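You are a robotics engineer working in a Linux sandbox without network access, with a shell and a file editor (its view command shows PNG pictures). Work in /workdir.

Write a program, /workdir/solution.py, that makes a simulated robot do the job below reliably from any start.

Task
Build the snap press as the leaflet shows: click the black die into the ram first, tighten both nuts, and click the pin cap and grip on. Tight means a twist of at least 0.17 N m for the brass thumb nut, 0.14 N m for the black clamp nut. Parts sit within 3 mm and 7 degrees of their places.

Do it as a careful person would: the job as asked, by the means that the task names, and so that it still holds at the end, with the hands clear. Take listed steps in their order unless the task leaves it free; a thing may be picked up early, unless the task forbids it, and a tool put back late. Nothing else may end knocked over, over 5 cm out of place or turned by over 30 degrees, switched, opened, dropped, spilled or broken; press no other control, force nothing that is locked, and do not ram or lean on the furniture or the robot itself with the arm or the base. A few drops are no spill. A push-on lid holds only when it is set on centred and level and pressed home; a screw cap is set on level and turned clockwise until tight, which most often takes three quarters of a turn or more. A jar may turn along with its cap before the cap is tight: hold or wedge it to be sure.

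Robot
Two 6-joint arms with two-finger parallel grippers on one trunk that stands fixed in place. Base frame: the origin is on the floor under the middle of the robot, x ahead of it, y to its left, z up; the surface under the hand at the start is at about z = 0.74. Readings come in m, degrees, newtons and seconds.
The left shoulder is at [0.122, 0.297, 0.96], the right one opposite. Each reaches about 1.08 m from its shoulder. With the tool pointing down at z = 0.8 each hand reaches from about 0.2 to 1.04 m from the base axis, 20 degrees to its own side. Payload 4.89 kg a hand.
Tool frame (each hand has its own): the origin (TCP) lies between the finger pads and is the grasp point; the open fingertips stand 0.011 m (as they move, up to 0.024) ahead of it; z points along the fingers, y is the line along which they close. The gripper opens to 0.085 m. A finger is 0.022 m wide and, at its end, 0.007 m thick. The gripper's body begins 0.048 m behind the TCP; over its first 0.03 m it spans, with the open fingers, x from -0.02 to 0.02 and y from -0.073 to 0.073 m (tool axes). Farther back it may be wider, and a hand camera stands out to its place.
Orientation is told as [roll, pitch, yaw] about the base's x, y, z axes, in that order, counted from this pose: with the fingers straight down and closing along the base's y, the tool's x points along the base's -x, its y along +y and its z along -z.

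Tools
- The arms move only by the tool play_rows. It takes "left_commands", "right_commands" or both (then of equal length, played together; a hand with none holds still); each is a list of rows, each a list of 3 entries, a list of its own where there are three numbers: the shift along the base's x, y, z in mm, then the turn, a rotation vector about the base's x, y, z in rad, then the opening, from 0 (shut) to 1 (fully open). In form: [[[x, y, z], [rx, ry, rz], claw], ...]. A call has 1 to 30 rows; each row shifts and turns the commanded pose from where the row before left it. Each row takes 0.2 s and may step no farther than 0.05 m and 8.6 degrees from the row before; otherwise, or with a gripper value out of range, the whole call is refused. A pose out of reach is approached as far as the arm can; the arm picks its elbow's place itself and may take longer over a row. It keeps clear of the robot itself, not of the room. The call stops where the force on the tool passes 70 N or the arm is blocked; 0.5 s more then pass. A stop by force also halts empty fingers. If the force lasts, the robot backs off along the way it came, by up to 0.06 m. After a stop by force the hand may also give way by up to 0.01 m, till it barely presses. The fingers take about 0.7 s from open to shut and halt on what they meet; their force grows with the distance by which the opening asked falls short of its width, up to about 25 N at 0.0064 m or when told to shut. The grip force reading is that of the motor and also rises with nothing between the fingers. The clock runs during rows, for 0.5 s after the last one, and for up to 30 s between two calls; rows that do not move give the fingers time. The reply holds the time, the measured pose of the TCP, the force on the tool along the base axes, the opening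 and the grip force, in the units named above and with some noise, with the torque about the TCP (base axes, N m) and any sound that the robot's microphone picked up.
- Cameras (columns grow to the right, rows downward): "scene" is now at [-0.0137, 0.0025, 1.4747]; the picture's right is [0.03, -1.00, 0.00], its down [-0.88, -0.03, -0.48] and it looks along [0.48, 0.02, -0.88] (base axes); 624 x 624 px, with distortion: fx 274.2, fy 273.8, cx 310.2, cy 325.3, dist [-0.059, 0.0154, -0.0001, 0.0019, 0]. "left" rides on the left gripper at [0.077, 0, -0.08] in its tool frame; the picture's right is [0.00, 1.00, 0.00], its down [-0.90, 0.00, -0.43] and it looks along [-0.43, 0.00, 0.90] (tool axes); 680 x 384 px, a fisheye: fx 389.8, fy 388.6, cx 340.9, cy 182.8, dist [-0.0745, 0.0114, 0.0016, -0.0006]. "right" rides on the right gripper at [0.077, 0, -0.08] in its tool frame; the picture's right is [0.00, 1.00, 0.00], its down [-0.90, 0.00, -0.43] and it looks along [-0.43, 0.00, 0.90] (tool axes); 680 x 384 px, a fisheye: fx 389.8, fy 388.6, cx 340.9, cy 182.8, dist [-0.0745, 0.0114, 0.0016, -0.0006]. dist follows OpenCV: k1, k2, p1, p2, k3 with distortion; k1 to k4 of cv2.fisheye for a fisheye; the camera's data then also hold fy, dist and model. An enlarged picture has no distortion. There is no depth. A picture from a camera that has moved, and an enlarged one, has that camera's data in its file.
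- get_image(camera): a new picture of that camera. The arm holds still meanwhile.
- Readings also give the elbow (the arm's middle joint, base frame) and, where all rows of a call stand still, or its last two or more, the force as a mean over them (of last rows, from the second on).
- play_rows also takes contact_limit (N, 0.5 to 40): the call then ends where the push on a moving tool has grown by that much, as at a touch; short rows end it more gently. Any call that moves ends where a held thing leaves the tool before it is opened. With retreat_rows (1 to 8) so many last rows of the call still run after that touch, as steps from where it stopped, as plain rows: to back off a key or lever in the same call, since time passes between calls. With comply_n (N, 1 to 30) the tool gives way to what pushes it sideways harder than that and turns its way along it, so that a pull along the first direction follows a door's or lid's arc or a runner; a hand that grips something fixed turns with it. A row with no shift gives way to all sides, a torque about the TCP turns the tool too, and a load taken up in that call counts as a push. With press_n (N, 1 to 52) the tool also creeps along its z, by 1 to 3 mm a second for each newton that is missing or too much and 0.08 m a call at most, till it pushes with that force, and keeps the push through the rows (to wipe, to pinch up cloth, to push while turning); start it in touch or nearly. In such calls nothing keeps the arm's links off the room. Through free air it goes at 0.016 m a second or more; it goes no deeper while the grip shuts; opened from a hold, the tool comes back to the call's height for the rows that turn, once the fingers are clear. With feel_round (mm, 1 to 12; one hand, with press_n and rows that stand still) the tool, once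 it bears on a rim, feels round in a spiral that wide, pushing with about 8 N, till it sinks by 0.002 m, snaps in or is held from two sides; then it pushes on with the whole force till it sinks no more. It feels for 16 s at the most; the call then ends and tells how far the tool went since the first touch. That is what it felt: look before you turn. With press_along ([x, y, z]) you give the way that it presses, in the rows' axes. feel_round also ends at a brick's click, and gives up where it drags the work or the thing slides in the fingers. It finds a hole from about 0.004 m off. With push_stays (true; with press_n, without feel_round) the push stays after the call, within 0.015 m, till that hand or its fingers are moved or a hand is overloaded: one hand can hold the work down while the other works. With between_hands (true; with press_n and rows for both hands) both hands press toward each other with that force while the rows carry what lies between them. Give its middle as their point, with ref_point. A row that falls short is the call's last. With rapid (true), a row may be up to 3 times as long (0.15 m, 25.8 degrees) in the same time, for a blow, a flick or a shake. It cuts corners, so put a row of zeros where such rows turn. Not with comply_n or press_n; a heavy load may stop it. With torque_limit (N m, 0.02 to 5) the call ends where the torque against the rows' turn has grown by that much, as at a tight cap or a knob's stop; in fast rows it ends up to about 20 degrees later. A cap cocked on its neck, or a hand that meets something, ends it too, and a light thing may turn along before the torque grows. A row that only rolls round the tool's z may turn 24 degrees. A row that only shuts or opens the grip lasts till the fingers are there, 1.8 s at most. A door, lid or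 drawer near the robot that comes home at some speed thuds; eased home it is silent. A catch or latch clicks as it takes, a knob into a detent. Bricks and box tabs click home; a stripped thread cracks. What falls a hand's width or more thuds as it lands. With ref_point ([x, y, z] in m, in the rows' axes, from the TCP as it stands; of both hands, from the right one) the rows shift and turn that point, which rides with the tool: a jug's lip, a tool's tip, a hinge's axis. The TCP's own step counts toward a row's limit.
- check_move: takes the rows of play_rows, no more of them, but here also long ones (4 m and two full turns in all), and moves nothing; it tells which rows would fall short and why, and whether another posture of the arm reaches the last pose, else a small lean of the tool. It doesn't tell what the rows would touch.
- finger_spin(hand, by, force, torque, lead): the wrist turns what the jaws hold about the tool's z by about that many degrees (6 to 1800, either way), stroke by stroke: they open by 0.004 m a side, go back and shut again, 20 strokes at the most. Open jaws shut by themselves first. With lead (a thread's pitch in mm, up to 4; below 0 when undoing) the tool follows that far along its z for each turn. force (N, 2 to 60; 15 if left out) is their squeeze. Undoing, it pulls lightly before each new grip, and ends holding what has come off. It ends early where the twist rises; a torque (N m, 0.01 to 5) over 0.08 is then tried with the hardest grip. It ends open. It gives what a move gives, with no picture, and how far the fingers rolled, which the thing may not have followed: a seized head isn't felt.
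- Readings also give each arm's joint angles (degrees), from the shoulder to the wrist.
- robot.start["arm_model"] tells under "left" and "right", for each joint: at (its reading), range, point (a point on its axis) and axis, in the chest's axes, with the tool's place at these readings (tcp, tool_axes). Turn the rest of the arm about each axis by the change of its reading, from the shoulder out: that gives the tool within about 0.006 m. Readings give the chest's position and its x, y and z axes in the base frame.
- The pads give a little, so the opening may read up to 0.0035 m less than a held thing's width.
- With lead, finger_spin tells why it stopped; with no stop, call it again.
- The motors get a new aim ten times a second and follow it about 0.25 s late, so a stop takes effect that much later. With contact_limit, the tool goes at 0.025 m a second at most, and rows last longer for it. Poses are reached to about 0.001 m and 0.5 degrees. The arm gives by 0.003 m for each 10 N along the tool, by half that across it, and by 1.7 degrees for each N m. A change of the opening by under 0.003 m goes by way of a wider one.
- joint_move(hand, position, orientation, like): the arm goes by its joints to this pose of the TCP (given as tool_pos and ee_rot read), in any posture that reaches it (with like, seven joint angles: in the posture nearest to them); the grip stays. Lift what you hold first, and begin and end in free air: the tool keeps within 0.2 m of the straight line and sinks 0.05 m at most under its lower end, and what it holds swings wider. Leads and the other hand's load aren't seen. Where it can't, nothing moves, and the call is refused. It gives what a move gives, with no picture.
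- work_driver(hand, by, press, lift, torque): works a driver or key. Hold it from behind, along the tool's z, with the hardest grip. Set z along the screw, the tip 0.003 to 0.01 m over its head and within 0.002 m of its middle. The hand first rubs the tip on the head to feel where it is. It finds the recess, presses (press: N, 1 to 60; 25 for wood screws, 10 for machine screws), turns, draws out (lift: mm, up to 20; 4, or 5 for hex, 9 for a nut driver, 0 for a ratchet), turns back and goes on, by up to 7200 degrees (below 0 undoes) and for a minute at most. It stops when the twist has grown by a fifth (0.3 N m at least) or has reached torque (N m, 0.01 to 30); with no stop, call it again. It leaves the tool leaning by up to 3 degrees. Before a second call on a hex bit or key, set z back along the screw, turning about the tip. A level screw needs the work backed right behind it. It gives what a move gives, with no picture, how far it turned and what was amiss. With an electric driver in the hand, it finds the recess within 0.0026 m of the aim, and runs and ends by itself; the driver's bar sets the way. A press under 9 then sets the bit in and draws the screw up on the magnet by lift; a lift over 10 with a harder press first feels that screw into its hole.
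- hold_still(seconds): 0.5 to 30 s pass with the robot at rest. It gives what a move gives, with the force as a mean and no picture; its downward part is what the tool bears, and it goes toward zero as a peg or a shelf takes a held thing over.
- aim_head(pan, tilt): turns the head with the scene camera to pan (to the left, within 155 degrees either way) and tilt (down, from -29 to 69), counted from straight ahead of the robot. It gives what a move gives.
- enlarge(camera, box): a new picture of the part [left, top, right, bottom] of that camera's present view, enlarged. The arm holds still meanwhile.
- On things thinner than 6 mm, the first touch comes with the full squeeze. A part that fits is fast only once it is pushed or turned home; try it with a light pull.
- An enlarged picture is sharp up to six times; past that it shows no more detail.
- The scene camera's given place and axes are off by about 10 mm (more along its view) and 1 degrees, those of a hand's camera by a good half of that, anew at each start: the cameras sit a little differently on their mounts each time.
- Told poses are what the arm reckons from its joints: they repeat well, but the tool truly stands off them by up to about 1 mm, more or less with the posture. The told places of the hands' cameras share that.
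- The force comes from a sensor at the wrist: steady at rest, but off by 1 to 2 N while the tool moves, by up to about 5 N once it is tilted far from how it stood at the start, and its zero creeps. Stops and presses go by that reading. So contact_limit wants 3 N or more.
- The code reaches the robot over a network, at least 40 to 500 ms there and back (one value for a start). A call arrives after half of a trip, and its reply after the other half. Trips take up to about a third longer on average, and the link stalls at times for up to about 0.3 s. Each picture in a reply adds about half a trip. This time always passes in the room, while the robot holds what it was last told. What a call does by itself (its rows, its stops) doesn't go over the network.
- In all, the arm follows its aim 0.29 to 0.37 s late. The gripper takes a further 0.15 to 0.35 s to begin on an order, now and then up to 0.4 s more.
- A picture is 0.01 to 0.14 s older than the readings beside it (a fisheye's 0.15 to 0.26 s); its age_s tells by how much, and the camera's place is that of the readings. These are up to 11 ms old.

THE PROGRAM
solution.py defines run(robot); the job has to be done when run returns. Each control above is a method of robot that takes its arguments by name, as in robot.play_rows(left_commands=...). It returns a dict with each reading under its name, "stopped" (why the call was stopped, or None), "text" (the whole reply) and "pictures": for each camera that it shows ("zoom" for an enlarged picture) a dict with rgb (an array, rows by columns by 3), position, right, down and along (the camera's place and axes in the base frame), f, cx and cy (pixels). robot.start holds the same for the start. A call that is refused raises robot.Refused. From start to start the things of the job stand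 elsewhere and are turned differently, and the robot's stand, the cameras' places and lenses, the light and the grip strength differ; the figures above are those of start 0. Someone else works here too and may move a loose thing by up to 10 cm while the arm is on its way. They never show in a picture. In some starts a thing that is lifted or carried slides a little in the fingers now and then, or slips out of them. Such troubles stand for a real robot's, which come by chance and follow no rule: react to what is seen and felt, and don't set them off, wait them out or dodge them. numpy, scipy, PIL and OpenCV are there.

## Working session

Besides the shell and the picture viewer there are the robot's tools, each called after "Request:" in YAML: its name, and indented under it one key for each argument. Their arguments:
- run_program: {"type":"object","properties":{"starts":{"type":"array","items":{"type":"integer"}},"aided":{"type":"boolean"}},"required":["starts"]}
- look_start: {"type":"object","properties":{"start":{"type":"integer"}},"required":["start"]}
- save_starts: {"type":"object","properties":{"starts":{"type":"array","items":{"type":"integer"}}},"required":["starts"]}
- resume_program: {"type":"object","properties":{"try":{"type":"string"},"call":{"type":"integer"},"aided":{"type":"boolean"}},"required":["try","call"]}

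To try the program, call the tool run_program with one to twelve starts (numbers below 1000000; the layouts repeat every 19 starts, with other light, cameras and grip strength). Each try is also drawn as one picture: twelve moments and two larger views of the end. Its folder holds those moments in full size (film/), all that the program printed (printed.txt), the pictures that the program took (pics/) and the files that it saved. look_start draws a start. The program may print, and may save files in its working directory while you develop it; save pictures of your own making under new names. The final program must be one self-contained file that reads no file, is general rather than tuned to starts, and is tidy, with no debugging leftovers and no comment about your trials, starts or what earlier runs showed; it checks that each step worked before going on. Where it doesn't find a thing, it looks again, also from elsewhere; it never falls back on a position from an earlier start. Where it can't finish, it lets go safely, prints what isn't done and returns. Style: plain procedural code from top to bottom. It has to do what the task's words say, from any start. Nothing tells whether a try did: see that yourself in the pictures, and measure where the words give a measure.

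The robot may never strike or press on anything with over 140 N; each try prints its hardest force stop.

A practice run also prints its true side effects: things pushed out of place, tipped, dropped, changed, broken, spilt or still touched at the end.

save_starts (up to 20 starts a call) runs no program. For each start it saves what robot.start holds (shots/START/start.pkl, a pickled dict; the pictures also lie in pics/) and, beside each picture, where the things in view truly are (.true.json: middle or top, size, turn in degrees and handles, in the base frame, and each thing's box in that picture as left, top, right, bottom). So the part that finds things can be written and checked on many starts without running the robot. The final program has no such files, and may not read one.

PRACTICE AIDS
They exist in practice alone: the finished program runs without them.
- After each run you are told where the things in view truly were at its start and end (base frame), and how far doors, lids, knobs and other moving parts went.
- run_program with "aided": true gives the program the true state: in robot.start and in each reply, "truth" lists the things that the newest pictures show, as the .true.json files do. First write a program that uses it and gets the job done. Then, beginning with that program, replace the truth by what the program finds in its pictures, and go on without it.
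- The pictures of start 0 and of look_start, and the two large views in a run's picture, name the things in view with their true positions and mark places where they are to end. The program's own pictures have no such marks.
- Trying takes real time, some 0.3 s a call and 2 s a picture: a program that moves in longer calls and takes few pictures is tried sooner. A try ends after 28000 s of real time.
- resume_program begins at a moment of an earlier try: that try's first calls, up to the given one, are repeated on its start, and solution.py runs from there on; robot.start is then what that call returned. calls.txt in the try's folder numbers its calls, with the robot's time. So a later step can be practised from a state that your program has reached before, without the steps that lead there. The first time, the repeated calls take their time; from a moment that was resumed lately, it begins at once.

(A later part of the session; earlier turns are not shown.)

Request:
run_program:
  starts: [209,213,217,218,221,223,224,305,306,309]

```text
start 209: the program ran to its end; ended at 1584 s after 809 calls; force stops 0; side effects: none; picture: runs/052_start209/film.png
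truly, at the start (base frame, m): brass die middle [0.364, 0.365, 0.761], turned -71.0 degrees; edge guide middle [0.243, 0.252, 0.76], turned 70.0 degrees; press head middle [0.45, 0.092, 0.796], turned -89.0 degrees; return spring middle [0.412, 0.3, 0.763], turned -34.0 degrees; ram middle [0.375, 0.215, 0.785], turned -57.0 degrees; press lever middle [0.507, -0.232, 0.771], turned 0.0 degrees; pivot pin middle [0.407, -0.253, 0.767], turned -102.0 degrees; brass thumb nut middle [0.222, -0.019, 0.749], turned -101.0 degrees; black clamp nut middle [0.274, -0.227, 0.757], turned 47.0 degrees; black die middle [0.447, 0.361, 0.761], turned -169.0 degrees; lever grip middle [0.428, -0.386, 0.779], turned 120.0 degrees; pin cap middle [0.288, -0.036, 0.757], turned 54.0 degrees; snap press leaflet middle [0.707, -0.088, 0.873], turned -102.0 degrees; press frame middle [0.437, -0.05, 0.809], turned -90.0 degrees; snap press kit board middle [0.407, -0.05, 0.755], turned -90.0 degrees
truly, at the end (base frame, m): brass die middle [0.388, -0.048, 0.779], turned -118.0 degrees; edge guide middle [0.428, -0.049, 0.779], turned -90.0 degrees; press head middle [0.438, -0.049, 0.87], turned -90.0 degrees; return spring middle [0.387, -0.048, 0.871], turned -34.0 degrees; ram middle [0.387, -0.048, 0.859], turned -144.0 degrees; press lever middle [0.353, -0.05, 0.902], turned -89.0 degrees; pivot pin middle [0.425, -0.051, 0.905], turned -167.0 degrees; brass thumb nut middle [0.431, -0.091, 0.778], turned -141.0 degrees; black clamp nut middle [0.488, -0.049, 0.868], turned 26.0 degrees; black die middle [0.388, -0.048, 0.82], turned -44.0 degrees; lever grip middle [0.27, -0.052, 0.898], turned 88.0 degrees; pin cap middle [0.425, -0.026, 0.905], turned 0.0 degrees
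The thumb nut takes a twist of 0.39 N m.
The clamp nut takes a twist of 0.32 N m.
The snap press is built.

start 213: the program ran to its end; ended at 2348 s after 1013 calls; force stops 0; side effects: none; picture: runs/052_start213/film.png
truly, at the start (base frame, m): brass die middle [0.538, 0.204, 0.761], turned -179.0 degrees; edge guide middle [0.725, 0.266, 0.759], turned 113.0 degrees; press head middle [0.496, 0.405, 0.793], turned 73.0 degrees; return spring middle [0.719, 0.087, 0.751], turned -89.0 degrees; ram middle [0.65, 0.068, 0.785], turned 24.0 degrees; press lever middle [0.657, -0.232, 0.771], turned 0.0 degrees; pivot pin middle [0.557, -0.253, 0.767], turned -103.0 degrees; brass thumb nut middle [0.601, 0.079, 0.757], turned -10.0 degrees; black clamp nut middle [0.499, -0.421, 0.757], turned -89.0 degrees; black die middle [0.398, -0.054, 0.747], turned -90.0 degrees; lever grip middle [0.512, -0.151, 0.779], turned 60.0 degrees; pin cap middle [0.463, -0.033, 0.757], turned 110.0 degrees; press frame middle [0.587, -0.05, 0.809], turned -90.0 degrees; snap press kit board middle [0.557, -0.05, 0.755], turned -90.0 degrees; snap press leaflet middle [0.841, -0.071, 0.873], turned -91.0 degrees
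truly, at the end (base frame, m): brass die middle [0.538, -0.049, 0.779], turned 164.0 degrees; edge guide middle [0.579, -0.05, 0.779], turned -91.0 degrees; press head middle [0.589, -0.049, 0.871], turned -90.0 degrees; return spring middle [0.509, 0.038, 0.76], turned 174.0 degrees; ram middle [0.539, -0.049, 0.843], turned 156.0 degrees; press lever middle [0.658, -0.232, 0.771], turned 0.0 degrees; pivot pin middle [0.558, -0.253, 0.767], turned -103.0 degrees; brass thumb nut middle [0.581, -0.091, 0.778], turned -74.0 degrees; black clamp nut middle [0.638, -0.049, 0.868], turned -18.0 degrees; black die middle [0.539, -0.049, 0.803], turned -6.0 degrees; lever grip middle [0.513, -0.151, 0.779], turned 60.0 degrees; pin cap middle [0.464, -0.033, 0.757], turned 110.0 degrees
The thumb nut takes a twist of 0.39 N m.
The clamp nut takes a twist of 0.32 N m.
TROUBLE 722 RuntimeError the ram with die does not sit in its place
solution.py:538: RuntimeWarning: divide by zero encountered in scalar divide
  zoom = min(26 / size / scale, 1.5)
TROUBLE 788 RuntimeError the ram with die cannot be picked up
TROUBLE 834 RuntimeError the ram with die cannot be picked up
TROUBLE 929 RuntimeError the ram with die cannot be picked up
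TROUBLE 1009 RuntimeError the ram with die cannot be picked up
Not done: put the ram through the spring; pin the lever to the head; click the cap on the pin; click the grip on the lever.

start 217: the program ran to its end; ended at 274 s after 134 calls; force stops 3, the hardest at 70 N; side effects: none; picture: runs/052_start217/film.png
truly, at the start (base frame, m): brass die middle [0.456, 0.175, 0.761], turned 73.0 degrees; edge guide middle [0.621, 0.203, 0.763], turned 82.0 degrees; press head middle [0.389, 0.063, 0.796], turned 5.0 degrees; return spring middle [0.455, 0.113, 0.763], turned 91.0 degrees; ram middle [0.374, -0.039, 0.785], turned 45.0 degrees; press lever middle [0.607, -0.332, 0.771], turned 0.0 degrees; pivot pin middle [0.507, -0.353, 0.767], turned -103.0 degrees; brass thumb nut middle [0.439, -0.557, 0.757], turned 120.0 degrees; black clamp nut middle [0.522, -0.465, 0.757], turned 99.0 degrees; black die middle [0.378, -0.112, 0.761], turned -122.0 degrees; lever grip middle [0.429, -0.301, 0.779], turned -120.0 degrees; pin cap middle [0.329, -0.135, 0.748], turned 113.0 degrees
truly, at the end (base frame, m): brass die middle [0.456, 0.175, 0.761], turned 73.0 degrees; edge guide middle [0.621, 0.203, 0.763], turned 82.0 degrees; press head middle [0.389, 0.063, 0.796], turned 5.0 degrees; return spring middle [0.455, 0.113, 0.763], turned 91.0 degrees; ram middle [0.374, -0.039, 0.785], turned 45.0 degrees; press lever middle [0.607, -0.332, 0.771], turned 0.0 degrees; pivot pin middle [0.507, -0.353, 0.767], turned -104.0 degrees; brass thumb nut middle [0.439, -0.557, 0.757], turned 120.0 degrees; black clamp nut middle [0.522, -0.465, 0.757], turned 99.0 degrees; black die middle [0.615, -0.537, 0.756], turned -161.0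 degrees; lever grip middle [0.429, -0.301, 0.779], turned -120.0 degrees; pin cap middle [0.329, -0.135, 0.748], turned 113.0 degrees
solution.py:538: RuntimeWarning: divide by zero encountered in scalar divide
  zoom = min(26 / size / scale, 1.5)
TROUBLE 86 RuntimeError the ram no longer stands ready for the die
TROUBLE 110 RuntimeError the left hand stopped on its way: it fell short
TROUBLE 113 RuntimeError the left hand stopped on its way: it fell short
TROUBLE 118 RuntimeError the left hand stopped on its way: stopped in row 7 (left hand): the force on the tool passed its limit at 70 N (the readings are from after the stop);
TROUBLE 124 RuntimeError the left hand stopped on its way: stopped in row 8 (left hand): the force on the tool passed its limit at 70 N (the readings are from after the stop);
TROUBLE 130 RuntimeError the left hand stopped on its way: stopped in row 8 (left hand): the force on the tool passed its limit at 70 N (the readings are from after the stop);
Not done: click the black die into the ram; put the brass die in the anvil; lay the edge guide over the studs; screw the thumb nut on; tighten the thumb nut; put the head on the column; screw the clamp nut on; tighten the clamp nut; stand the spring on the head; put the ram through the spring; pin the lever to the head; click the cap on the pin; click the grip on the lever.

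start 218: the program ran to its end; ended at 1428 s after 707 calls; force stops 0; side effects: none; picture: runs/052_start218/film.png
truly, at the start (base frame, m): brass die middle [0.505, 0.179, 0.761], turned -56.0 degrees; edge guide middle [0.294, 0.429, 0.76], turned -162.0 degrees; press head middle [0.577, 0.476, 0.796], turned 121.0 degrees; return spring middle [0.276, 0.203, 0.754], turned -176.0 degrees; ram middle [0.277, 0.349, 0.776], turned 153.0 degrees; press lever middle [0.557, -0.132, 0.771], turned 0.0 degrees; pivot pin middle [0.457, -0.153, 0.767], turned -103.0 degrees; brass thumb nut middle [0.582, -0.312, 0.757], turned -176.0 degrees; black clamp nut middle [0.74, -0.224, 0.749], turned -147.0 degrees; black die middle [0.519, 0.327, 0.761], turned 153.0 degrees; lever grip middle [0.469, -0.435, 0.77], turned 92.0 degrees; pin cap middle [0.283, -0.088, 0.748], turned -112.0 degrees; press frame middle [0.487, 0.05, 0.809], turned -90.0 degrees; snap press leaflet middle [0.755, 0.098, 0.873], turned -83.0 degrees; snap press kit board middle [0.457, 0.05, 0.755], turned -90.0 degrees
truly, at the end (base frame, m): brass die middle [0.438, 0.05, 0.779], turned -72.0 degrees; edge guide middle [0.478, 0.05, 0.779], turned -90.0 degrees; press head middle [0.488, 0.05, 0.87], turned -90.0 degrees; return spring middle [0.437, 0.05, 0.871], turned 143.0 degrees; ram middle [0.437, 0.05, 0.859], turned 77.0 degrees; press lever middle [0.403, 0.05, 0.902], turned -90.0 degrees; pivot pin middle [0.475, 0.047, 0.905], turned -147.0 degrees; brass thumb nut middle [0.481, 0.008, 0.778], turned 180.0 degrees; black clamp nut middle [0.538, 0.05, 0.868], turned 168.0 degrees; black die middle [0.438, 0.05, 0.82], turned 97.0 degrees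; lever grip middle [0.32, 0.05, 0.898], turned 89.0 degrees; pin cap middle [0.475, 0.072, 0.905], turned -180.0 degrees
The thumb nut takes a twist of 0.37 N m.
The clamp nut takes a twist of 0.38 N m.
The snap press is built.

start 221: the program ran to its end; ended at 1328 s after 645 calls; force stops 0; side effects: none; picture: runs/052_start221/film.png
truly, at the start (base frame, m): brass die middle [0.528, 0.069, 0.761], turned -43.0 degrees; edge guide middle [0.336, -0.008, 0.76], turned 119.0 degrees; press head middle [0.555, 0.211, 0.796], turned 124.0 degrees; return spring middle [0.509, 0.376, 0.763], turned 155.0 degrees; ram middle [0.616, 0.373, 0.785], turned 135.0 degrees; press lever middle [0.607, -0.232, 0.771], turned 0.0 degrees; pivot pin middle [0.507, -0.253, 0.767], turned -103.0 degrees; brass thumb nut middle [0.634, -0.359, 0.757], turned -168.0 degrees; black clamp nut middle [0.45, -0.289, 0.757], turned -152.0 degrees; black die middle [0.587, 0.309, 0.761], turned 136.0 degrees; lever grip middle [0.488, -0.414, 0.779], turned 157.0 degrees; pin cap middle [0.429, -0.428, 0.757], turned -21.0 degrees; snap press leaflet middle [0.782, -0.081, 0.873], turned -91.0 degrees; press frame middle [0.537, -0.05, 0.809], turned -90.0 degrees; snap press kit board middle [0.507, -0.05, 0.755], turned -90.0 degrees
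truly, at the end (base frame, m): brass die middle [0.489, -0.05, 0.779], turned -46.0 degrees; edge guide middle [0.529, -0.05, 0.779], turned -90.0 degrees; press head middle [0.539, -0.05, 0.87], turned -90.0 degrees; return spring middle [0.487, -0.05, 0.871], turned 99.0 degrees; ram middle [0.488, -0.05, 0.859], turned 15.0 degrees; press lever middle [0.453, -0.05, 0.902], turned -90.0 degrees; pivot pin middle [0.525, -0.053, 0.905], turned -165.0 degrees; brass thumb nut middle [0.531, -0.092, 0.778], turned -166.0 degrees; black clamp nut middle [0.589, -0.05, 0.868], turned -92.0 degrees; black die middle [0.49, -0.05, 0.82], turned 24.0 degrees; lever grip middle [0.371, -0.051, 0.898], turned -81.0 degrees; pin cap middle [0.525, -0.027, 0.905], turned -2.0 degrees
LOST thumb nut 27.7
The thumb nut takes a twist of 0.39 N m.
The clamp nut takes a twist of 0.35 N m.
LOST ram with die 20.2
LOST cap 24.1
The snap press is built.

start 223: the program ran to its end; ended at 1583 s after 736 calls; force stops 0; side effects: none; picture: runs/052_start223/film.png
truly, at the start (base frame, m): brass die middle [0.335, 0.0, 0.761], turned 18.0 degrees; edge guide middle [0.343, 0.204, 0.763], turned -117.0 degrees; press head middle [0.547, 0.157, 0.796], turned 46.0 degrees; return spring middle [0.268, 0.082, 0.754], turned 141.0 degrees; ram middle [0.469, 0.256, 0.785], turned 146.0 degrees; press lever middle [0.557, -0.332, 0.771], turned 0.0 degrees; pivot pin middle [0.457, -0.353, 0.767], turned -101.0 degrees; brass thumb nut middle [0.268, -0.2, 0.749], turned -11.0 degrees; black clamp nut middle [0.563, -0.567, 0.757], turned 4.0 degrees; black die middle [0.332, 0.091, 0.761], turned -100.0 degrees; lever grip middle [0.402, -0.566, 0.779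], turned 172.0 degrees; pin cap middle [0.366, -0.16, 0.757], turned 39.0 degrees; press frame middle [0.487, -0.15, 0.809], turned -90.0 degrees; snap press leaflet middle [0.76, -0.166, 0.873], turned -89.0 degrees; snap press kit board middle [0.457, -0.15, 0.755], turned -90.0 degrees
truly, at the end (base frame, m): brass die middle [0.439, -0.148, 0.779], turned 16.0 degrees; edge guide middle [0.479, -0.147, 0.779], turned -90.0 degrees; press head middle [0.489, -0.148, 0.87], turned -90.0 degrees; return spring middle [0.437, -0.148, 0.871], turned 92.0 degrees; ram middle [0.438, -0.148, 0.859], turned 37.0 degrees; press lever middle [0.403, -0.149, 0.902], turned -89.0 degrees; pivot pin middle [0.475, -0.151, 0.905], turned -169.0 degrees; brass thumb nut middle [0.481, -0.19, 0.778], turned -79.0 degrees; black clamp nut middle [0.538, -0.148, 0.868], turned 57.0 degrees; black die middle [0.439, -0.148, 0.82], turned -116.0 degrees; lever grip middle [0.32, -0.15, 0.898], turned -87.0 degrees; pin cap middle [0.475, -0.126, 0.905], turned 0.0 degrees
LOST thumb nut 27.599999999999998
The thumb nut takes a twist of 0.37 N m.
The clamp nut takes a twist of 0.32 N m.
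The snap press is built.

start 224: the program ran to its end; ended at 1484 s after 662 calls; force stops 0; side effects: none; picture: runs/052_start224/film.png
truly, at the start (base frame, m): brass die middle [0.402, -0.012, 0.752], turned -148.0 degrees; edge guide middle [0.539, 0.324, 0.763], turned -61.0 degrees; press head middle [0.573, 0.11, 0.796], turned 103.0 degrees; return spring middle [0.627, 0.371, 0.754], turned -84.0 degrees; ram middle [0.744, 0.293, 0.751], turned -180.0 degrees; press lever middle [0.657, -0.282, 0.771], turned 0.0 degrees; pivot pin middle [0.557, -0.303, 0.767], turned -103.0 degrees; brass thumb nut middle [0.685, -0.462, 0.757], turned -179.0 degrees; black clamp nut middle [0.374, -0.105, 0.749], turned -151.0 degrees; black die middle [0.478, 0.007, 0.761], turned -114.0 degrees; lever grip middle [0.431, -0.438, 0.779], turned -71.0 degrees; pin cap middle [0.518, -0.35, 0.757], turned 174.0 degrees; press frame middle [0.587, -0.1, 0.809], turned -90.0 degrees; snap press kit board middle [0.557, -0.1, 0.755], turned -90.0 degrees; snap press leaflet middle [0.845, -0.077, 0.873], turned -93.0 degrees
truly, at the end (base frame, m): brass die middle [0.538, -0.1, 0.779], turned -175.0 degrees; edge guide middle [0.578, -0.1, 0.779], turned -90.0 degrees; press head middle [0.588, -0.1, 0.87], turned -90.0 degrees; return spring middle [0.537, -0.1, 0.871], turned -116.0 degrees; ram middle [0.538, -0.1, 0.859], turned -151.0 degrees; press lever middle [0.503, -0.1, 0.902], turned -90.0 degrees; pivot pin middle [0.575, -0.103, 0.905], turned -166.0 degrees; brass thumb nut middle [0.581, -0.142, 0.778], turned -174.0 degrees; black clamp nut middle [0.638, -0.1, 0.868], turned -49.0 degrees; black die middle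 [0.539, -0.1, 0.82], turned 173.0 degrees; lever grip middle [0.42, -0.101, 0.898], turned -97.0 degrees; pin cap middle [0.575, -0.077, 0.905], turned 2.0 degrees
LOST black die 19.2
The thumb nut takes a twist of 0.37 N m.
The clamp nut takes a twist of 0.38 N m.
The snap press is built.

start 305: the program ran to its end; ended at 1369 s after 680 calls; force stops 0; side effects: none; picture: runs/052_start305/film.png
truly, at the start (base frame, m): brass die middle [0.558, 0.378, 0.761], turned -156.0 degrees; edge guide middle [0.533, 0.138, 0.763], turned 45.0 degrees; press head middle [0.68, 0.265, 0.793], turned -133.0 degrees; return spring middle [0.456, 0.314, 0.763], turned -83.0 degrees; ram middle [0.465, 0.239, 0.785], turned 61.0 degrees; press lever middle [0.607, -0.232, 0.771], turned 0.0 degrees; pivot pin middle [0.507, -0.253, 0.767], turned -101.0 degrees; brass thumb nut middle [0.333, -0.405, 0.749], turned -124.0 degrees; black clamp nut middle [0.608, -0.355, 0.757], turned -21.0 degrees; black die middle [0.386, 0.344, 0.761], turned -14.0 degrees; lever grip middle [0.325, -0.304, 0.77], turned 0.0 degrees; pin cap middle [0.554, -0.265, 0.757], turned 138.0 degrees; press frame middle [0.537, -0.05, 0.809], turned -90.0 degrees; snap press kit board middle [0.507, -0.05, 0.755], turned -90.0 degrees; snap press leaflet middle [0.795, -0.05, 0.873], turned -86.0 degrees
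truly, at the end (base frame, m): brass die middle [0.488, -0.049, 0.779], turned 170.0 degrees; edge guide middle [0.529, -0.051, 0.779], turned -90.0 degrees; press head middle [0.539, -0.05, 0.87], turned -90.0 degrees; return spring middle [0.487, -0.05, 0.871], turned -77.0 degrees; ram middle [0.488, -0.05, 0.859], turned 93.0 degrees; press lever middle [0.452, -0.05, 0.902], turned -90.0 degrees; pivot pin middle [0.524, -0.053, 0.904], turned -164.0 degrees; brass thumb nut middle [0.531, -0.092, 0.778], turned -138.0 degrees; black clamp nut middle [0.588, -0.05, 0.868], turned 79.0 degrees; black die middle [0.489, -0.05, 0.82], turned 167.0 degrees; lever grip middle [0.369, -0.051, 0.899], turned 93.0 degrees; pin cap middle [0.525, -0.027, 0.905], turned 1.0 degrees
The thumb nut takes a twist of 0.36 N m.
The clamp nut takes a twist of 0.40 N m.
The snap press is built.

start 306: the program ran to its end; ended at 1304 s after 628 calls; force stops 0; side effects: none; picture: runs/052_start306/film.png
truly, at the start (base frame, m): brass die middle [0.424, -0.032, 0.761], turned -7.0 degrees; edge guide middle [0.389, 0.091, 0.759], turned 70.0 degrees; press head middle [0.5, 0.351, 0.794], turned 64.0 degrees; return spring middle [0.466, -0.06, 0.763], turned 12.0 degrees; ram middle [0.479, 0.2, 0.785], turned 12.0 degrees; press lever middle [0.657, -0.282, 0.771], turned 0.0 degrees; pivot pin middle [0.557, -0.303, 0.767], turned -103.0 degrees; brass thumb nut middle [0.584, -0.245, 0.757], turned -55.0 degrees; black clamp nut middle [0.627, -0.467, 0.757], turned 100.0 degrees; black die middle [0.587, -0.206, 0.761], turned -170.0 degrees; lever grip middle [0.614, -0.359, 0.779], turned 140.0 degrees; pin cap middle [0.48, -0.507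, 0.757], turned -90.0 degrees; press frame middle [0.587, -0.1, 0.809], turned -90.0 degrees; snap press kit board middle [0.557, -0.1, 0.755], turned -90.0 degrees; snap press leaflet middle [0.831, -0.046, 0.873], turned -89.0 degrees
truly, at the end (base frame, m): brass die middle [0.538, -0.1, 0.779], turned -10.0 degrees; edge guide middle [0.578, -0.1, 0.779], turned -90.0 degrees; press head middle [0.588, -0.099, 0.87], turned -90.0 degrees; return spring middle [0.537, -0.099, 0.871], turned -9.0 degrees; ram middle [0.538, -0.099, 0.859], turned 154.0 degrees; press lever middle [0.503, -0.099, 0.902], turned -90.0 degrees; pivot pin middle [0.575, -0.102, 0.905], turned -169.0 degrees; brass thumb nut middle [0.581, -0.142, 0.778], turned -61.0 degrees; black clamp nut middle [0.638, -0.1, 0.868], turned 150.0 degrees; black die middle [0.539, -0.099, 0.82], turned -8.0 degrees; lever grip middle [0.42, -0.099, 0.898], turned 86.0 degrees; pin cap middle [0.575, -0.076, 0.905], turned -179.0 degrees
The thumb nut takes a twist of 0.37 N m.
The clamp nut takes a twist of 0.33 N m.
The snap press is built.

start 309: the program ran to its end; ended at 1492 s after 698 calls; force stops 0; side effects: none; picture: runs/052_start309/film.png
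truly, at the start (base frame, m): brass die middle [0.64, -0.236, 0.761], turned 140.0 degrees; edge guide middle [0.577, 0.263, 0.763], turned 137.0 degrees; press head middle [0.437, -0.009, 0.793], turned 43.0 degrees; return spring middle [0.718, 0.25, 0.763], turned -144.0 degrees; ram middle [0.549, 0.158, 0.785], turned 54.0 degrees; press lever middle [0.707, -0.282, 0.771], turned 0.0 degrees; pivot pin middle [0.607, -0.303, 0.767], turned -103.0 degrees; brass thumb nut middle [0.438, -0.131, 0.749], turned -18.0 degrees; black clamp nut middle [0.697, -0.398, 0.757], turned -96.0 degrees; black die middle [0.542, -0.192, 0.761], turned -131.0 degrees; lever grip middle [0.55, -0.48, 0.779], turned 31.0 degrees; pin cap middle [0.646, -0.293, 0.757], turned -158.0 degrees; press frame middle [0.637, -0.1, 0.809], turned -90.0 degrees; snap press kit board middle [0.607, -0.1, 0.755], turned -90.0 degrees
truly, at the end (base frame, m): brass die middle [0.589, -0.099, 0.779], turned -83.0 degrees; edge guide middle [0.629, -0.099, 0.779], turned -90.0 degrees; press head middle [0.639, -0.099, 0.87], turned -90.0 degrees; return spring middle [0.588, -0.099, 0.871], turned -157.0 degrees; ram middle [0.588, -0.098, 0.859], turned 105.0 degrees; press lever middle [0.553, -0.099, 0.902], turned -90.0 degrees; pivot pin middle [0.625, -0.102, 0.905], turned -153.0 degrees; brass thumb nut middle [0.632, -0.141, 0.778], turned -40.0 degrees; black clamp nut middle [0.689, -0.099, 0.868], turned 23.0 degrees; black die middle [0.589, -0.098, 0.82], turned -86.0 degrees; lever grip middle [0.47, -0.099, 0.898], turned 91.0 degrees; pin cap middle [0.625, -0.076, 0.905], turned 180.0 degrees
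The thumb nut takes a twist of 0.37 N m.
TROUBLE 330 RuntimeError the clamp nut does not sit in its place
The clamp nut takes a twist of 0.37 N m.
The snap press is built.
```

```bash
cd /workdir; grep -v "^  File\|^    \|Traceback" runs/052_start217/log.txt | cut -c1-330
```

```text
  [48 83s] == 0 find the kit True
  [48 83s] plan black die ('left', 0, 0, 'last') 13.9s
  [52 104s] loose black die v17 l 1.03 moved 0.2 [-0.21 -0.08 -0.02] at [-159.24   37.81   -0.02] tilt 0.0
  [60 112s] SEEK ['black die']
  [71 122s] sought {'black die': ([-144.0, -1.0, 7.0], 90)}
  [71 122s] loose black die v27 l 0.00 moved 73.9 [ 20.17 -53.87  -7.98] at [-143.52   -1.2     7.5 ] tilt 90.0
  [71 122s] plan black die ('right', 0, 90, 'last') 7.8s
  [74 139s] loose black die v28 l 1.14 moved 0.5 [-0.02  0.13  0.01] at [-143.96   -1.21    7.52] tilt 90.0
  [80 146s] in hand black die v29 l 1.19 mid [-5.8   0.3  19.23] d [ 0.41  0.3  -0.03] [-0.01 -0.36  0.02] op 14.3 Fz -0.3 tool [-0.75  0.03  0.22]
  [80 146s] vantage black die [0. 0. 0.] tool z [-0.47  0.88  0.01] x [ 0.01 -0.01  1.  ]
  [84 154s] in hand black die v30 l 1.23 mid [-5.79  0.34 19.23] d [ 0.01  0.04 -0.01] [0.04 0.11 0.11] op 14.7 Fz 2.2 tool [-0.27 -0.54  0.38]
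  [86 154s] loose ram v32 l 1.02 moved 1304.4 [-530.52 1134.4   -26.58] at [-685.7  1217.2     4.83] tilt 94.8
TROUBLE 86 RuntimeError the ram no longer stands ready for the die
RuntimeError: the ram no longer stands ready for the die
  [86 154s] ASIDE black die
  [90 167s] in hand black die v33 l 1.17 mid [-5.88  0.35 19.2 ] d [-0.09  0.01 -0.02] [ 0.04 -0.09  0.15] op 14.3 Fz -0.0 tool [-0.37  0.32 -0.08]
  [101 183s] loose black die v34 l 1.08 moved 0.6 [-0.28  0.49  0.01] at [  74.73 -375.      7.53] tilt 90.0
  [103 189s] plan ram ('left', 5, 5, 'stop') 3.0s
  [108 201s] loose ram v36 l 0.75 moved 103.0 [-45.22  30.08  -0.03] at [-772.12 1267.46    4.78] tilt 94.7
  [108 201s] plan ram ('left', 35, 60, 'last') 0.1s
TROUBLE 110 RuntimeError the left hand stopped on its way: it fell short
RuntimeError: the left hand stopped on its way: it fell short
TROUBLE 113 RuntimeError the left hand stopped on its way: it fell short
RuntimeError: the left hand stopped on its way: it fell short
  [115 219s] plan ram ('left', 35, 60, 'last') 0.1s
  [118 228s] play_rows left {} at [-696.51 1283.5   125.2 ] F [ 0.3 -0.6  1.9] M [ 0.14 -0.12 -0.07] op 42.0 {'stopped': 'stopped in row 7 (left hand): the force on the too', 'stops so far': '1, the hardest at 70 N'}
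TROUBLE 118 RuntimeError the left hand stopped on its way: stopped in row 7 (left hand): the force on the tool passed its limit at 70 N (the readings are from after the stop);
RuntimeError: the left hand stopped on its way: stopped in row 7 (left hand): the force on the tool passed its limit at 70 N (the readings are from after the stop); the commanded pose is now the measured one
  [121 237s] plan ram ('left', 35, 60, 'last') 0.1s
  [124 246s] play_rows left {} at [-701.64 1292.37  113.8 ] F [-14.35  11.38  62.52] M [ 0.13 -0.1  -0.06] op 48.8 {'stopped': 'stopped in row 8 (left hand): the force on the too', 'stops so far': '2, the hardest at 70 N'}
TROUBLE 124 RuntimeError the left hand stopped on its way: stopped in row 8 (left hand): the force on the tool passed its limit at 70 N (the readings are from after the stop);
RuntimeError: the left hand stopped on its way: stopped in row 8 (left hand): the force on the tool passed its limit at 70 N (the readings are from after the stop); the commanded pose is now the measured one
  [127 255s] plan ram ('left', 35, 60, 'last') 0.0s
  [130 264s] play_rows left {} at [-702.34 1292.37  112.8 ] F [-14.03  13.46  63.14] M [ 0.12 -0.06 -0.07] op 46.9 {'stopped': 'stopped in row 8 (left hand): the force on the too', 'stops so far': '3, the hardest at 70 N'}
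TROUBLE 130 RuntimeError the left hand stopped on its way: stopped in row 8 (left hand): the force on the tool passed its limit at 70 N (the readings are from after the stop);
RuntimeError: the left hand stopped on its way: stopped in row 8 (left hand): the force on the tool passed its limit at 70 N (the readings are from after the stop); the commanded pose is now the measured one
  [134 274s] == 1 click the black die into the ram False
```

```bash
cd /workdir && awk '/== 8 /{p=1} p' runs/052_start213/log.txt | grep -v "^  File\|^    \|Traceback" | sed 's/  */ /g' | cut -c1-260 | head -130
```

```text
 [369 813s] == 8 tighten the clamp nut True
 [369 813s] plan spring ('left', 0, 1, 'last') 0.8s
 [374 825s] loose spring v51 l 1.20 moved 26.3 [ 0.89 0.66 -1.49] at [117.88 137.01 2.63] tilt 90.0
 [374 825s] plan spring ('left', 15, 76, 'last') 6.3s
 [377 833s] loose spring v52 l 1.02 moved 0.4 [-0.35 0.02 -0.02] at [117.54 137.04 2.61] tilt 90.0
 [385 841s] SEEK ['spring']
 [396 850s] sought {'spring': ([130.0, 76.0, -10.0], 0)}
 [396 850s] loose spring v62 l 0.03 moved 67.4 [ -1.44 -61.7 1.5 ] at [130.07 75.59 -9.59] tilt 0.0
 [396 850s] plan spring ('right', 0, 1, 'last') 0.7s
 [400 865s] loose spring v63 l 0.91 moved 3.9 [ 3.07 2.32 -0.03] at [133.14 77.93 -9.62] tilt 0.0
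 [406 873s] in hand spring v64 l 0.91 mid [ 2.96 -0.24 20.72] d [-0.15 -0.24 -0.05] [-0.04 -0.58 -0.02] op 23.5 Fz 0.2 tool [0.06 0.16 0.12]
 [406 873s] vantage spring [0. 0. 0.] tool z [ 0.01 -0. -1. ] x [-1. 0. -0.01]
 [409 879s] in hand spring v65 l 1.03 mid [ 2.85 -0.18 20.63] d [-0.11 0.06 -0.09] [ 0.01 -0.19 0. ] op 23.5 Fz 0.1 tool [ 0.24 0.35 -0.13]
 [410 879s] sight head v66 s 0.45 n 154 d seat [0.93 1.64 0.03] [-0. 0.01 -0.45]
 [415 889s] play_rows right {'contact_limit': 4} at [-46.98 1.37 142.55] F [-1.05 0.05 4.4 ] M [-0.03 -0.14 0.03] op 23.5 {'stopped': 'stopped in row 18 (right hand): the force on the t'}
 [415 889s] push short 0.4 calls 1 aside [-0.54 -0.49 -0.01] load [-1.14 -0.23 4.21]
 [416 890s] slid spring True off [-0.81 -0.04 1.19] origin [-49.79 1.6 109.01] load [-0.35 0.13 0.15]
 [419 893s] confirm spring v67 s 0.61 n 170 [-49.77 2.33 109.05] off seat [-0.77 0.84 1.22] tilt 0.6 yaw 0.8
 [420 894s] == 9 stand the spring on the head True
 [420 894s] plan ram with die ('left', 60, 34, 'stop') 9.2s
 [427 920s] loose ram with die v68 l 1.13 moved 0.7 [-0.4 0.35 -0.12] at [ 62.44 118.41 -0.09] tilt 0.1
 [433 928s] in hand ram with die v69 l 1.13 mid [ 2.94 0.37 19.76] d [-0.32 0.37 0.37] [0.2 0.04 0.59] op 16.0 Fz -1.7 tool [ 0.5 -0.5 -0.03]
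 [436 932s] in hand ram with die v70 l 1.13 mid [ 2.78 0.38 19.9 ] d [-0.16 0.01 0.15] [-0.1 -0.03 0.02] op 16.0 Fz -1.6 tool [-0.36 -0.12 0.1 ]
 [449 951s] loose ram with die v71 l 1.13 moved 4.8 [-0.72 0.9 -1.55] at [ 10.18 319.28 13.88] tilt 94.2
 [449 951s] plan ram with die ('left', 41, 46, 'last') 1.7s
 [452 956s] loose ram with die v72 l 1.06 moved 0.7 [-0.56 0.08 -0.29] at [ 9.59 319.4 13.57] tilt 94.2
 [458 964s] in hand ram with die v73 l 1.18 mid [19.19 0.23 39.84] d [-0.45 0.23 0.31] [ 0.39 -0.34 -0.34] op 25.5 Fz -2.6 tool [ 0.21 -0.01 -0.23]
 [458 964s] vantage ram with die [0. 0. 0.] tool z [ 0.62 -0.36 -0.7 ] x [-0.59 0.37 -0.72]
 [462 974s] in hand ram with die v74 l 0.88 mid [18.99 0.26 40.07] d [-0.21 0.03 0.23] [-0.08 0.06 0.09] op 25.5 Fz -0.0 tool [-0.61 0.36 0.53]
 [463 974s] sight head v75 s 0.75 n 171 d seat [ 0.93 -0.61 0.03] [ 0.03 -0. 0.34]
 [468 984s] play_rows left {'contact_limit': 5} at [-63.01 7.49 223.55] F [ 0.5 -0.9 2. ] M [0.14 0.16 0.09] op 25.5 {'stopped': 'stopped in row 20 (left hand): the force on the to'}
 [471 988s] push short 72.7 calls 4 aside [-0.33 -0.47 -0.01] load [-0.18 0.08 6.26]
 [475 993s] play_rows left {'contact_limit': 4} at [-65.11 7.88 226.95] F [ 0.3 -1. -0.4] M [0.16 0.15 0.09] op 25.5 {}
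 [476 995s] play_rows left {'contact_limit': 5} at [-64.82 8.78 223.55] F [ 0.7 -1.2 2.4] M [0.19 0.18 0.1 ] op 25.5 {'stopped': 'stopped in row 8 (left hand): the force on the too'}
 [479 999s] push short 72.8 calls 4 aside [-2.13 0.83 -0.04] load [-0.09 -0.17 5.86]
 [483 1004s] play_rows left {'contact_limit': 4} at [-63.32 10.09 227.15] F [ 0.1 -1.3 -0.4] M [0.17 0.13 0.12] op 25.5 {}
 [484 1006s] play_rows left {'contact_limit': 5} at [-63.72 9.89 224.05] F [ 0.2 -0.7 1.5] M [0.11 0.1 0.08] op 25.5 {'stopped': 'stopped in row 8 (left hand): the force on the too'}
 [487 1010s] push short 72.9 calls 4 aside [-1.23 2.13 -0.02] load [-0.23 0.02 6.13]
 [492 1017s] play_rows left {'contact_limit': 4} at [-61.72 9.8 226.85] F [ 0.2 -0.7 -0.2] M [0.12 0.18 0.07] op 25.5 {}
 [493 1019s] play_rows left {'contact_limit': 5} at [-61.32 9.9 223.75] F [ 0.3 -1. 2.2] M [0.15 0.16 0.08] op 25.5 {'stopped': 'stopped in row 8 (left hand): the force on the too'}
 [496 1023s] push short 72.9 calls 4 aside [1.37 1.93 0.02] load [-0.04 -0.15 6.41]
 [500 1029s] play_rows left {'contact_limit': 4} at [-61.01 7.8 226.95] F [ 0.2 -0.6 -0.1] M [0.12 0.2 0.04] op 25.5 {}
 [501 1031s] play_rows left {'contact_limit': 5} at [-60.91 7.6 223.75] F [ 0.4 -0.8 2.1] M [0.15 0.18 0.07] op 25.5 {'stopped': 'stopped in row 8 (left hand): the force on the too'}
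 [504 1035s] push short 72.9 calls 4 aside [ 1.97 -0.37 0.03] load [0.25 0.16 6.5 ]
 [508 1040s] play_rows left {'contact_limit': 4} at [-62.01 6.7 227.25] F [ 0.3 -0.6 -0.5] M [0.11 0.14 0.05] op 25.5 {}
 [509 1042s] play_rows left {'contact_limit': 5} at [-61.7 6.3 223.65] F [ 0.2 -0.4 2.2] M [0.12 0.15 0.04] op 25.5 {'stopped': 'stopped in row 9 (left hand): the force on the too'}
 [512 1046s] push short 72.7 calls 4 aside [ 1.07 -1.77 0.02] load [ 0.07 -0.17 6.09]
 [516 1051s] play_rows left {'contact_limit': 4} at [-64. 5.89 226.75] F [ 0.7 -0.7 0. ] M [0.13 0.25 0.04] op 25.5 {}
 [517 1054s] play_rows left {'contact_limit': 5} at [-64.6 5.79 223.45] F [ 0.1 -1. 2.3] M [0.18 0.16 0.1 ] op 25.5 {'stopped': 'stopped in row 8 (left hand): the force on the too'}
 [520 1057s] push short 72.6 calls 4 aside [-1.94 -2.27 -0.03] load [-0.13 -0.15 6.28]
 [524 1062s] play_rows left {'contact_limit': 4} at [-65.31 8.48 226.75] F [ 0.4 -1.1 -0.1] M [0.18 0.18 0.06] op 25.5 {}
 [524 1062s] slid ram with die False off [-3.5 0.4 76.13] origin [-52.21 1.43 222.18] load [ 0.17 -0.41 0.07]
 [525 1064s] vantage ram with die [0. 0. 0.] tool z [ 0.62 -0.36 -0.7 ] x [-0.59 0.37 -0.72]
 [528 1067s] in hand ram with die v76 l 0.89 mid [18.78 0.4 40.29] d [-0.21 0.15 0.22] [-0.06 0.03 0.05] op 25.5 Fz 0.3 tool [-0.14 0.31 0.26]
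 [529 1067s] sight head v77 s 0.81 n 170 d seat [ 0.49 -0.19 0.03] [ 0.03 -0. 0.13]
 [532 1074s] play_rows left {'contact_limit': 5} at [-63.01 8.29 223.55] F [ 0.1 -1.3 2.1] M [0.16 0.15 0.09] op 25.5 {'stopped': 'stopped in row 20 (left hand): the force on the to'}
 [535 1078s] push short 72.7 calls 4 aside [-0.39 0.37 -0.01] load [ 0.06 -0.17 5.95]
 [539 1083s] play_rows left {'contact_limit': 4} at [-65.61 8.28 226.85] F [ 0.3 -0.2 0.1] M [0.1 0.2 0.01] op 25.5 {}
 [540 1085s] play_rows left {'contact_limit': 5} at [-65.31 8.08 223.65] F [ 0.4 -0.8 2. ] M [0.15 0.15 0.07] op 25.5 {'stopped': 'stopped in row 8 (left hand): the force on the too'}
 [543 1089s] push short 72.8 calls 4 aside [-2.79 0.27 -0.05] load [-0.12 0.09 6. ]
 [548 1096s] play_rows left {'contact_limit': 4} at [-64.21 8.69 227.35] F [-0.3 -0.5 0. ] M [0.12 0.12 0.08] op 25.5 {}
 [549 1098s] play_rows left {'contact_limit': 5} at [-64.12 9.09 223.55] F [ 0.5 -0.7 2.3] M [0.06 0.15 0. ] op 25.5 {'stopped': 'stopped in row 9 (left hand): the force on the too'}
 [552 1102s] push short 72.6 calls 4 aside [-1.49 1.27 -0.02] load [-0.23 0.25 5.99]
 [556 1107s] play_rows left {'contact_limit': 4} at [-61.92 9.8 226.35] F [ 0. -0.8 0.1] M [0.16 0.16 0.08] op 25.5 {}
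 [557 1109s] play_rows left {'contact_limit': 5} at [-61.72 9.8 223.65] F [ 0.4 -0.7 1.9] M [0.12 0.15 0.07] op 25.5 {'stopped': 'stopped in row 8 (left hand): the force on the too'}
 [560 1113s] push short 72.7 calls 4 aside [0.91 1.87 0.02] load [0.21 0.06 5.9 ]
 [565 1120s] play_rows left {'contact_limit': 4} at [-60.31 8.31 226.35] F [ 0. -0.1 -0.1] M [0.08 0.16 0.04] op 25.5 {}
 [566 1122s] play_rows left {'contact_limit': 5} at [-60.21 7.81 223.65] F [-0.1 -0.9 2.5] M [0.15 0.09 0.12] op 25.5 {'stopped': 'stopped in row 8 (left hand): the force on the too'}
 [569 1126s] push short 72.6 calls 4 aside [2.51 0.67 0.04] load [0.06 0.06 6.03]
 [574 1132s] play_rows left {'contact_limit': 4} at [-61.71 6.8 226.55] F [ 0.4 -1. 0.3] M [0.2 0.22 0.1 ] op 25.5 {}
 [575 1135s] play_rows left {'contact_limit': 5} at [-61.6 6.1 223.45] F [-0.1 -1. 2.7] M [0.12 0.1 0.12] op 25.5 {'stopped': 'stopped in row 8 (left hand): the force on the too'}
 [578 1139s] push short 72.4 calls 4 aside [ 0.8 -2.13 0.01] load [ 0.61 -0.34 5.82]
 [583 1145s] play_rows left {'contact_limit': 4} at [-63.81 6.79 226.35] F [ 0.2 -0.8 -0.3] M [0.15 0.16 0.09] op 25.5 {}
 [584 1147s] play_rows left {'contact_limit': 5} at [-63.9 5.89 223.45] F [ 0.4 -0.6 2.4] M [0.1 0.18 0.02] op 25.5 {'stopped': 'stopped in row 8 (left hand): the force on the too'}
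 [587 1151s] push short 72.3 calls 4 aside [-1.3 -1.43 -0.02] load [0.8 0.12 5.54]
 [591 1156s] play_rows left {'contact_limit': 4} at [-64.61 7.79 226.05] F [ 0.5 -0.6 0.2] M [0.15 0.23 0.04] op 25.5 {}
 [591 1156s] slid ram with die False off [-2.96 -0.21 75.43] origin [-51.17 0.64 221.5 ] load [0.37 0.45 0.1 ]
 [592 1158s] ASIDE ram with die
 [596 1166s] in hand ram with die v78 l 1.14 mid [18.62 0.45 40.51] d [-0.16 0.04 0.22] [0.01 0.02 0. ] op 25.5 Fz -2.8 tool [ 0.45 -0.21 -0.46]
 [610 1186s] loose ram with die v79 l 1.07 moved 6.0 [-0.28 -0.55 -2.15] at [ 10.86 317.12 13.56] tilt 94.2
 [610 1186s] plan ram with die ('left', 41, 46, 'last') 1.7s
 [613 1190s] loose ram with die v80 l 1.05 moved 0.1 [-0.01 -0.13 0.05] at [ 10.85 316.98 13.6 ] tilt 94.2
 [619 1198s] in hand ram with die v81 l 1.16 mid [18.8 0.56 41.47] d [-0.21 0.56 0.31] [ 0.18 -0.34 -0.12] op 25.5 Fz -2.9 tool [ 0.17 -0.3 -0.29]
 [619 1198s] vantage ram with die [0. 0. 0.] tool z [ 0.53 -0.47 -0.7 ] x [-0.51 0.48 -0.71]
 [623 1207s] in hand ram with die v82 l 0.94 mid [18.62 0.6 41.64] d [-0.18 0.03 0.16] [-0.08 -0.03 0.08] op 25.5 Fz 0.1 tool [-0.34 0.28 0.2 ]
 [624 1207s] sight head v83 s 0.78 n 193 d seat [ 0.18 -0.4 0.04] [ 0.02 -0. -0.02]
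 [629 1217s] play_rows left {'contact_limit': 5} at [-61.82 9.6 224.35] F [ 1.1 -1.1 2.5] M [0.16 0.21 0.03] op 25.5 {'stopped': 'stopped in row 20 (left hand): the force on the to'}
 [632 1221s] push short 72.2 calls 4 aside [-0.15 -0.43 -0. ] load [ 0.1 -1.04 6.33]
 [636 1226s] play_rows left {'contact_limit': 4} at [-64.72 10.29 227.55] F [ 1. -0.7 -0.1] M [0.17 0.24 0.01] op 25.5 {}
 [637 1228s] play_rows left {'contact_limit': 5} at [-63.92 9.99 224.45] F [ 0.8 -0.9 1.8] M [0.13 0.13 0.05] op 25.5 {'stopped': 'stopped in row 8 (left hand): the force on the too'}
 [640 1232s] push short 72.7 calls 4 aside [-2.74 -0.13 -0.05] load [ 0.2 -0.65 5.77]
 [644 1238s] play_rows left {'contact_limit': 4} at [-63.33 11.79 227.35] F [ 0.5 -0.9 0.4] M [0.2 0.22 0.04] op 25.5 {}
 [645 1240s] play_rows left {'contact_limit': 5} at [-63.03 12.19 224.65] F [ 0.5 -0.7 1.9] M [0.11 0.15 0.01] op 25.5 {'stopped': 'stopped in row 8 (left hand): the force on the too'}
 [648 1244s] push short 72.8 calls 4 aside [-1.64 1.57 -0.03] load [-0.11 -0.66 6.01]
 [652 1249s] play_rows left {'contact_limit': 4} at [-61.53 12.4 227.45] F [ 0.7 -0.7 -0.1] M [0.16 0.2 0.04] op 25.5 {}
 [653 1251s] play_rows left {'contact_limit': 5} at [-61.43 12.3 224.55] F [ 0.3 -1. 2.1] M [0.17 0.15 0.06] op 25.5 {'stopped': 'stopped in row 8 (left hand): the force on the too'}
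 [656 1255s] push short 72.5 calls 4 aside [0.16 1.57 0. ] load [ 0.07 -0.93 6.09]
 [660 1260s] play_rows left {'contact_limit': 4} at [-59.43 11.11 227.25] F [ 0.4 -0.8 -0.3] M [0.13 0.15 0.06] op 25.5 {}
 [661 1262s] play_rows left {'contact_limit': 5} at [-59.32 10.61 224.55] F [ 0.9 -0.7 2.9] M [0.12 0.2 0.03] op 25.5 {'stopped': 'stopped in row 8 (left hand): the force on the too'}
 [664 1266s] push short 72.4 calls 4 aside [ 2.26 -0.23 0.04] load [ 0.39 -1.05 5.93]
 [668 1272s] play_rows left {'contact_limit': 4} at [-60.12 8.81 227.25] F [ 0.5 -0.8 0.2] M [0.19 0.21 0.04] op 25.5 {}
 [669 1275s] play_rows left {'contact_limit': 5} at [-60.81 7.8 219.55] F [ 0.5 -1.5 2.5] M [0.06 0.21 0.02] op 25.5 {'stopped': 'stopped in row 13 (left hand): the force on the to'}
 [682 1294s] play_rows left {'contact_limit': 5} at [-59.81 8.31 201.95] F [ 1.1 -0.7 1.8] M [0.12 0.18 0.02] op 25.5 {'stopped': 'stopped in row 14 (left hand): the force on the to'}
 [685 1298s] push short 50.1 calls 17 aside [ 1.17 -2.06 0.02] load [-0.34 -0.06 5.83]
 [689 1303s] play_rows left {'contact_limit': 4} at [-62.42 8.9 205.25] F [ 0.4 -0.7 0.1] M [0.18 0.19 0.05] op 25.5 {}
 [690 1305s] play_rows left {'contact_limit': 5} at [-62.12 9. 201.65] F [ 1. -1.2 1.7] M [0.18 0.12 0.08] op 25.5 {'stopped': 'stopped in row 8 (left hand): the force on the too'}
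 [693 1309s] push short 49.9 calls 4 aside [-1.13 -1.36 -0.02] load [-0.05 -0.2 5.92]
 [697 1314s] play_rows left {'contact_limit': 4} at [-63.82 9.99 204.55] F [ 0.7 -1. -0.6] M [0.18 0.16 0.03] op 25.5 {}
 [697 1314s] slid ram with die False off [-3.35 -0.61 52.81] origin [-51.39 -0.17 198.92] load [ 0.05 -0.49 -0.8 ]
 [698 1317s] vantage ram with die [0. 0. 0.] tool z [ 0.54 -0.47 -0.7 ] x [-0.52 0.48 -0.71]
 [701 1320s] in hand ram with die v84 l 0.98 mid [17.83 0.76 42.52] d [-0.8 0.16 0.88] [-0.1 -1.64 0.08] op 25.5 Fz 0.1 tool [0.04 0.58 0.6 ]
 [702 1320s] sight head v85 s 0.79 n 192 d seat [-0.15 0.44 -0. ] [ 0.02 -0.01 -0.09]
 [705 1329s] play_rows left {'contact_limit': 5} at [-62.23 11. 213.05] F [ 0.7 -0.8 -0.3] M [0.17 0.18 0.04] op 25.5 {}
 [706 1336s] play_rows left {'contact_limit': 5} at [-61.43 11.5 188.15] F [ 0.6 -0.8 -0.5] M [0.13 0.16 0.04] op 25.5 {}
 [707 1342s] play_rows left {'contact_limit': 5} at [-61.53 11.3 163.65] F [-0.1 -0.5 0.4] M [0.2 0.21 0.05] op 25.5 {}
 [708 1346s] play_rows left {'contact_limit': 5} at [-61.23 11.2 151.05] F [ 0.08 -0.61 0.4 ] M [0.21 0.23 0.04] op 25.5 {}
 [708 1346s] push short -1.1 calls 4 aside [-0.57 0.2 -0.01] load [-0.74 0.09 0.34]
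 [708 1346s] slid ram with die True off [-0.55 0.15 -1.03] origin [-48.74 1.05 145.08] load [-0.74 0.09 0.34]
 [711 1349s] SEEK ['ram with die']
 [722 1358s] sought {'ram with die': ([-77.0, 90.0, 8.0], 40)}
 [722 1358s] confirm ram with die v86 s 0.00 n 1 [-76.63 89.8 7.77] off seat [-51.97 84.24 -72.99] tilt 141.0 yaw -166.2
TROUBLE 722 RuntimeError the ram with die does not sit in its place
RuntimeError: the ram with die does not sit in its place
 [722 1358s] plan ram with die ('left', 35, 19, 'stop') 10.8s
 [727 1381s] loose ram with die v96 l 0.76 moved 100.7 [27.81 1.59 14.88] at [-72.11 86.67 88. ] tilt 180.0
 [727 1381s] plan ram with die ('left', 0, 1, 'last') 1.0s
 [731 1388s] loose ram with die v98 l 0.79 moved 92.4 [ -6.85 3.37 -12.08] at [-69.99 82.65 3.79] tilt 18.3
 [731 1388s] plan ram with die ('right', 48, 34, 'stop') 9.2s
 [739 1420s] NOWAY right [-12.68 108. 96.34] [-0.72 -0.2 -0.67]
 [739 1420s] plan ram with die ('left', 48, 34, 'stop') 8.5s
```

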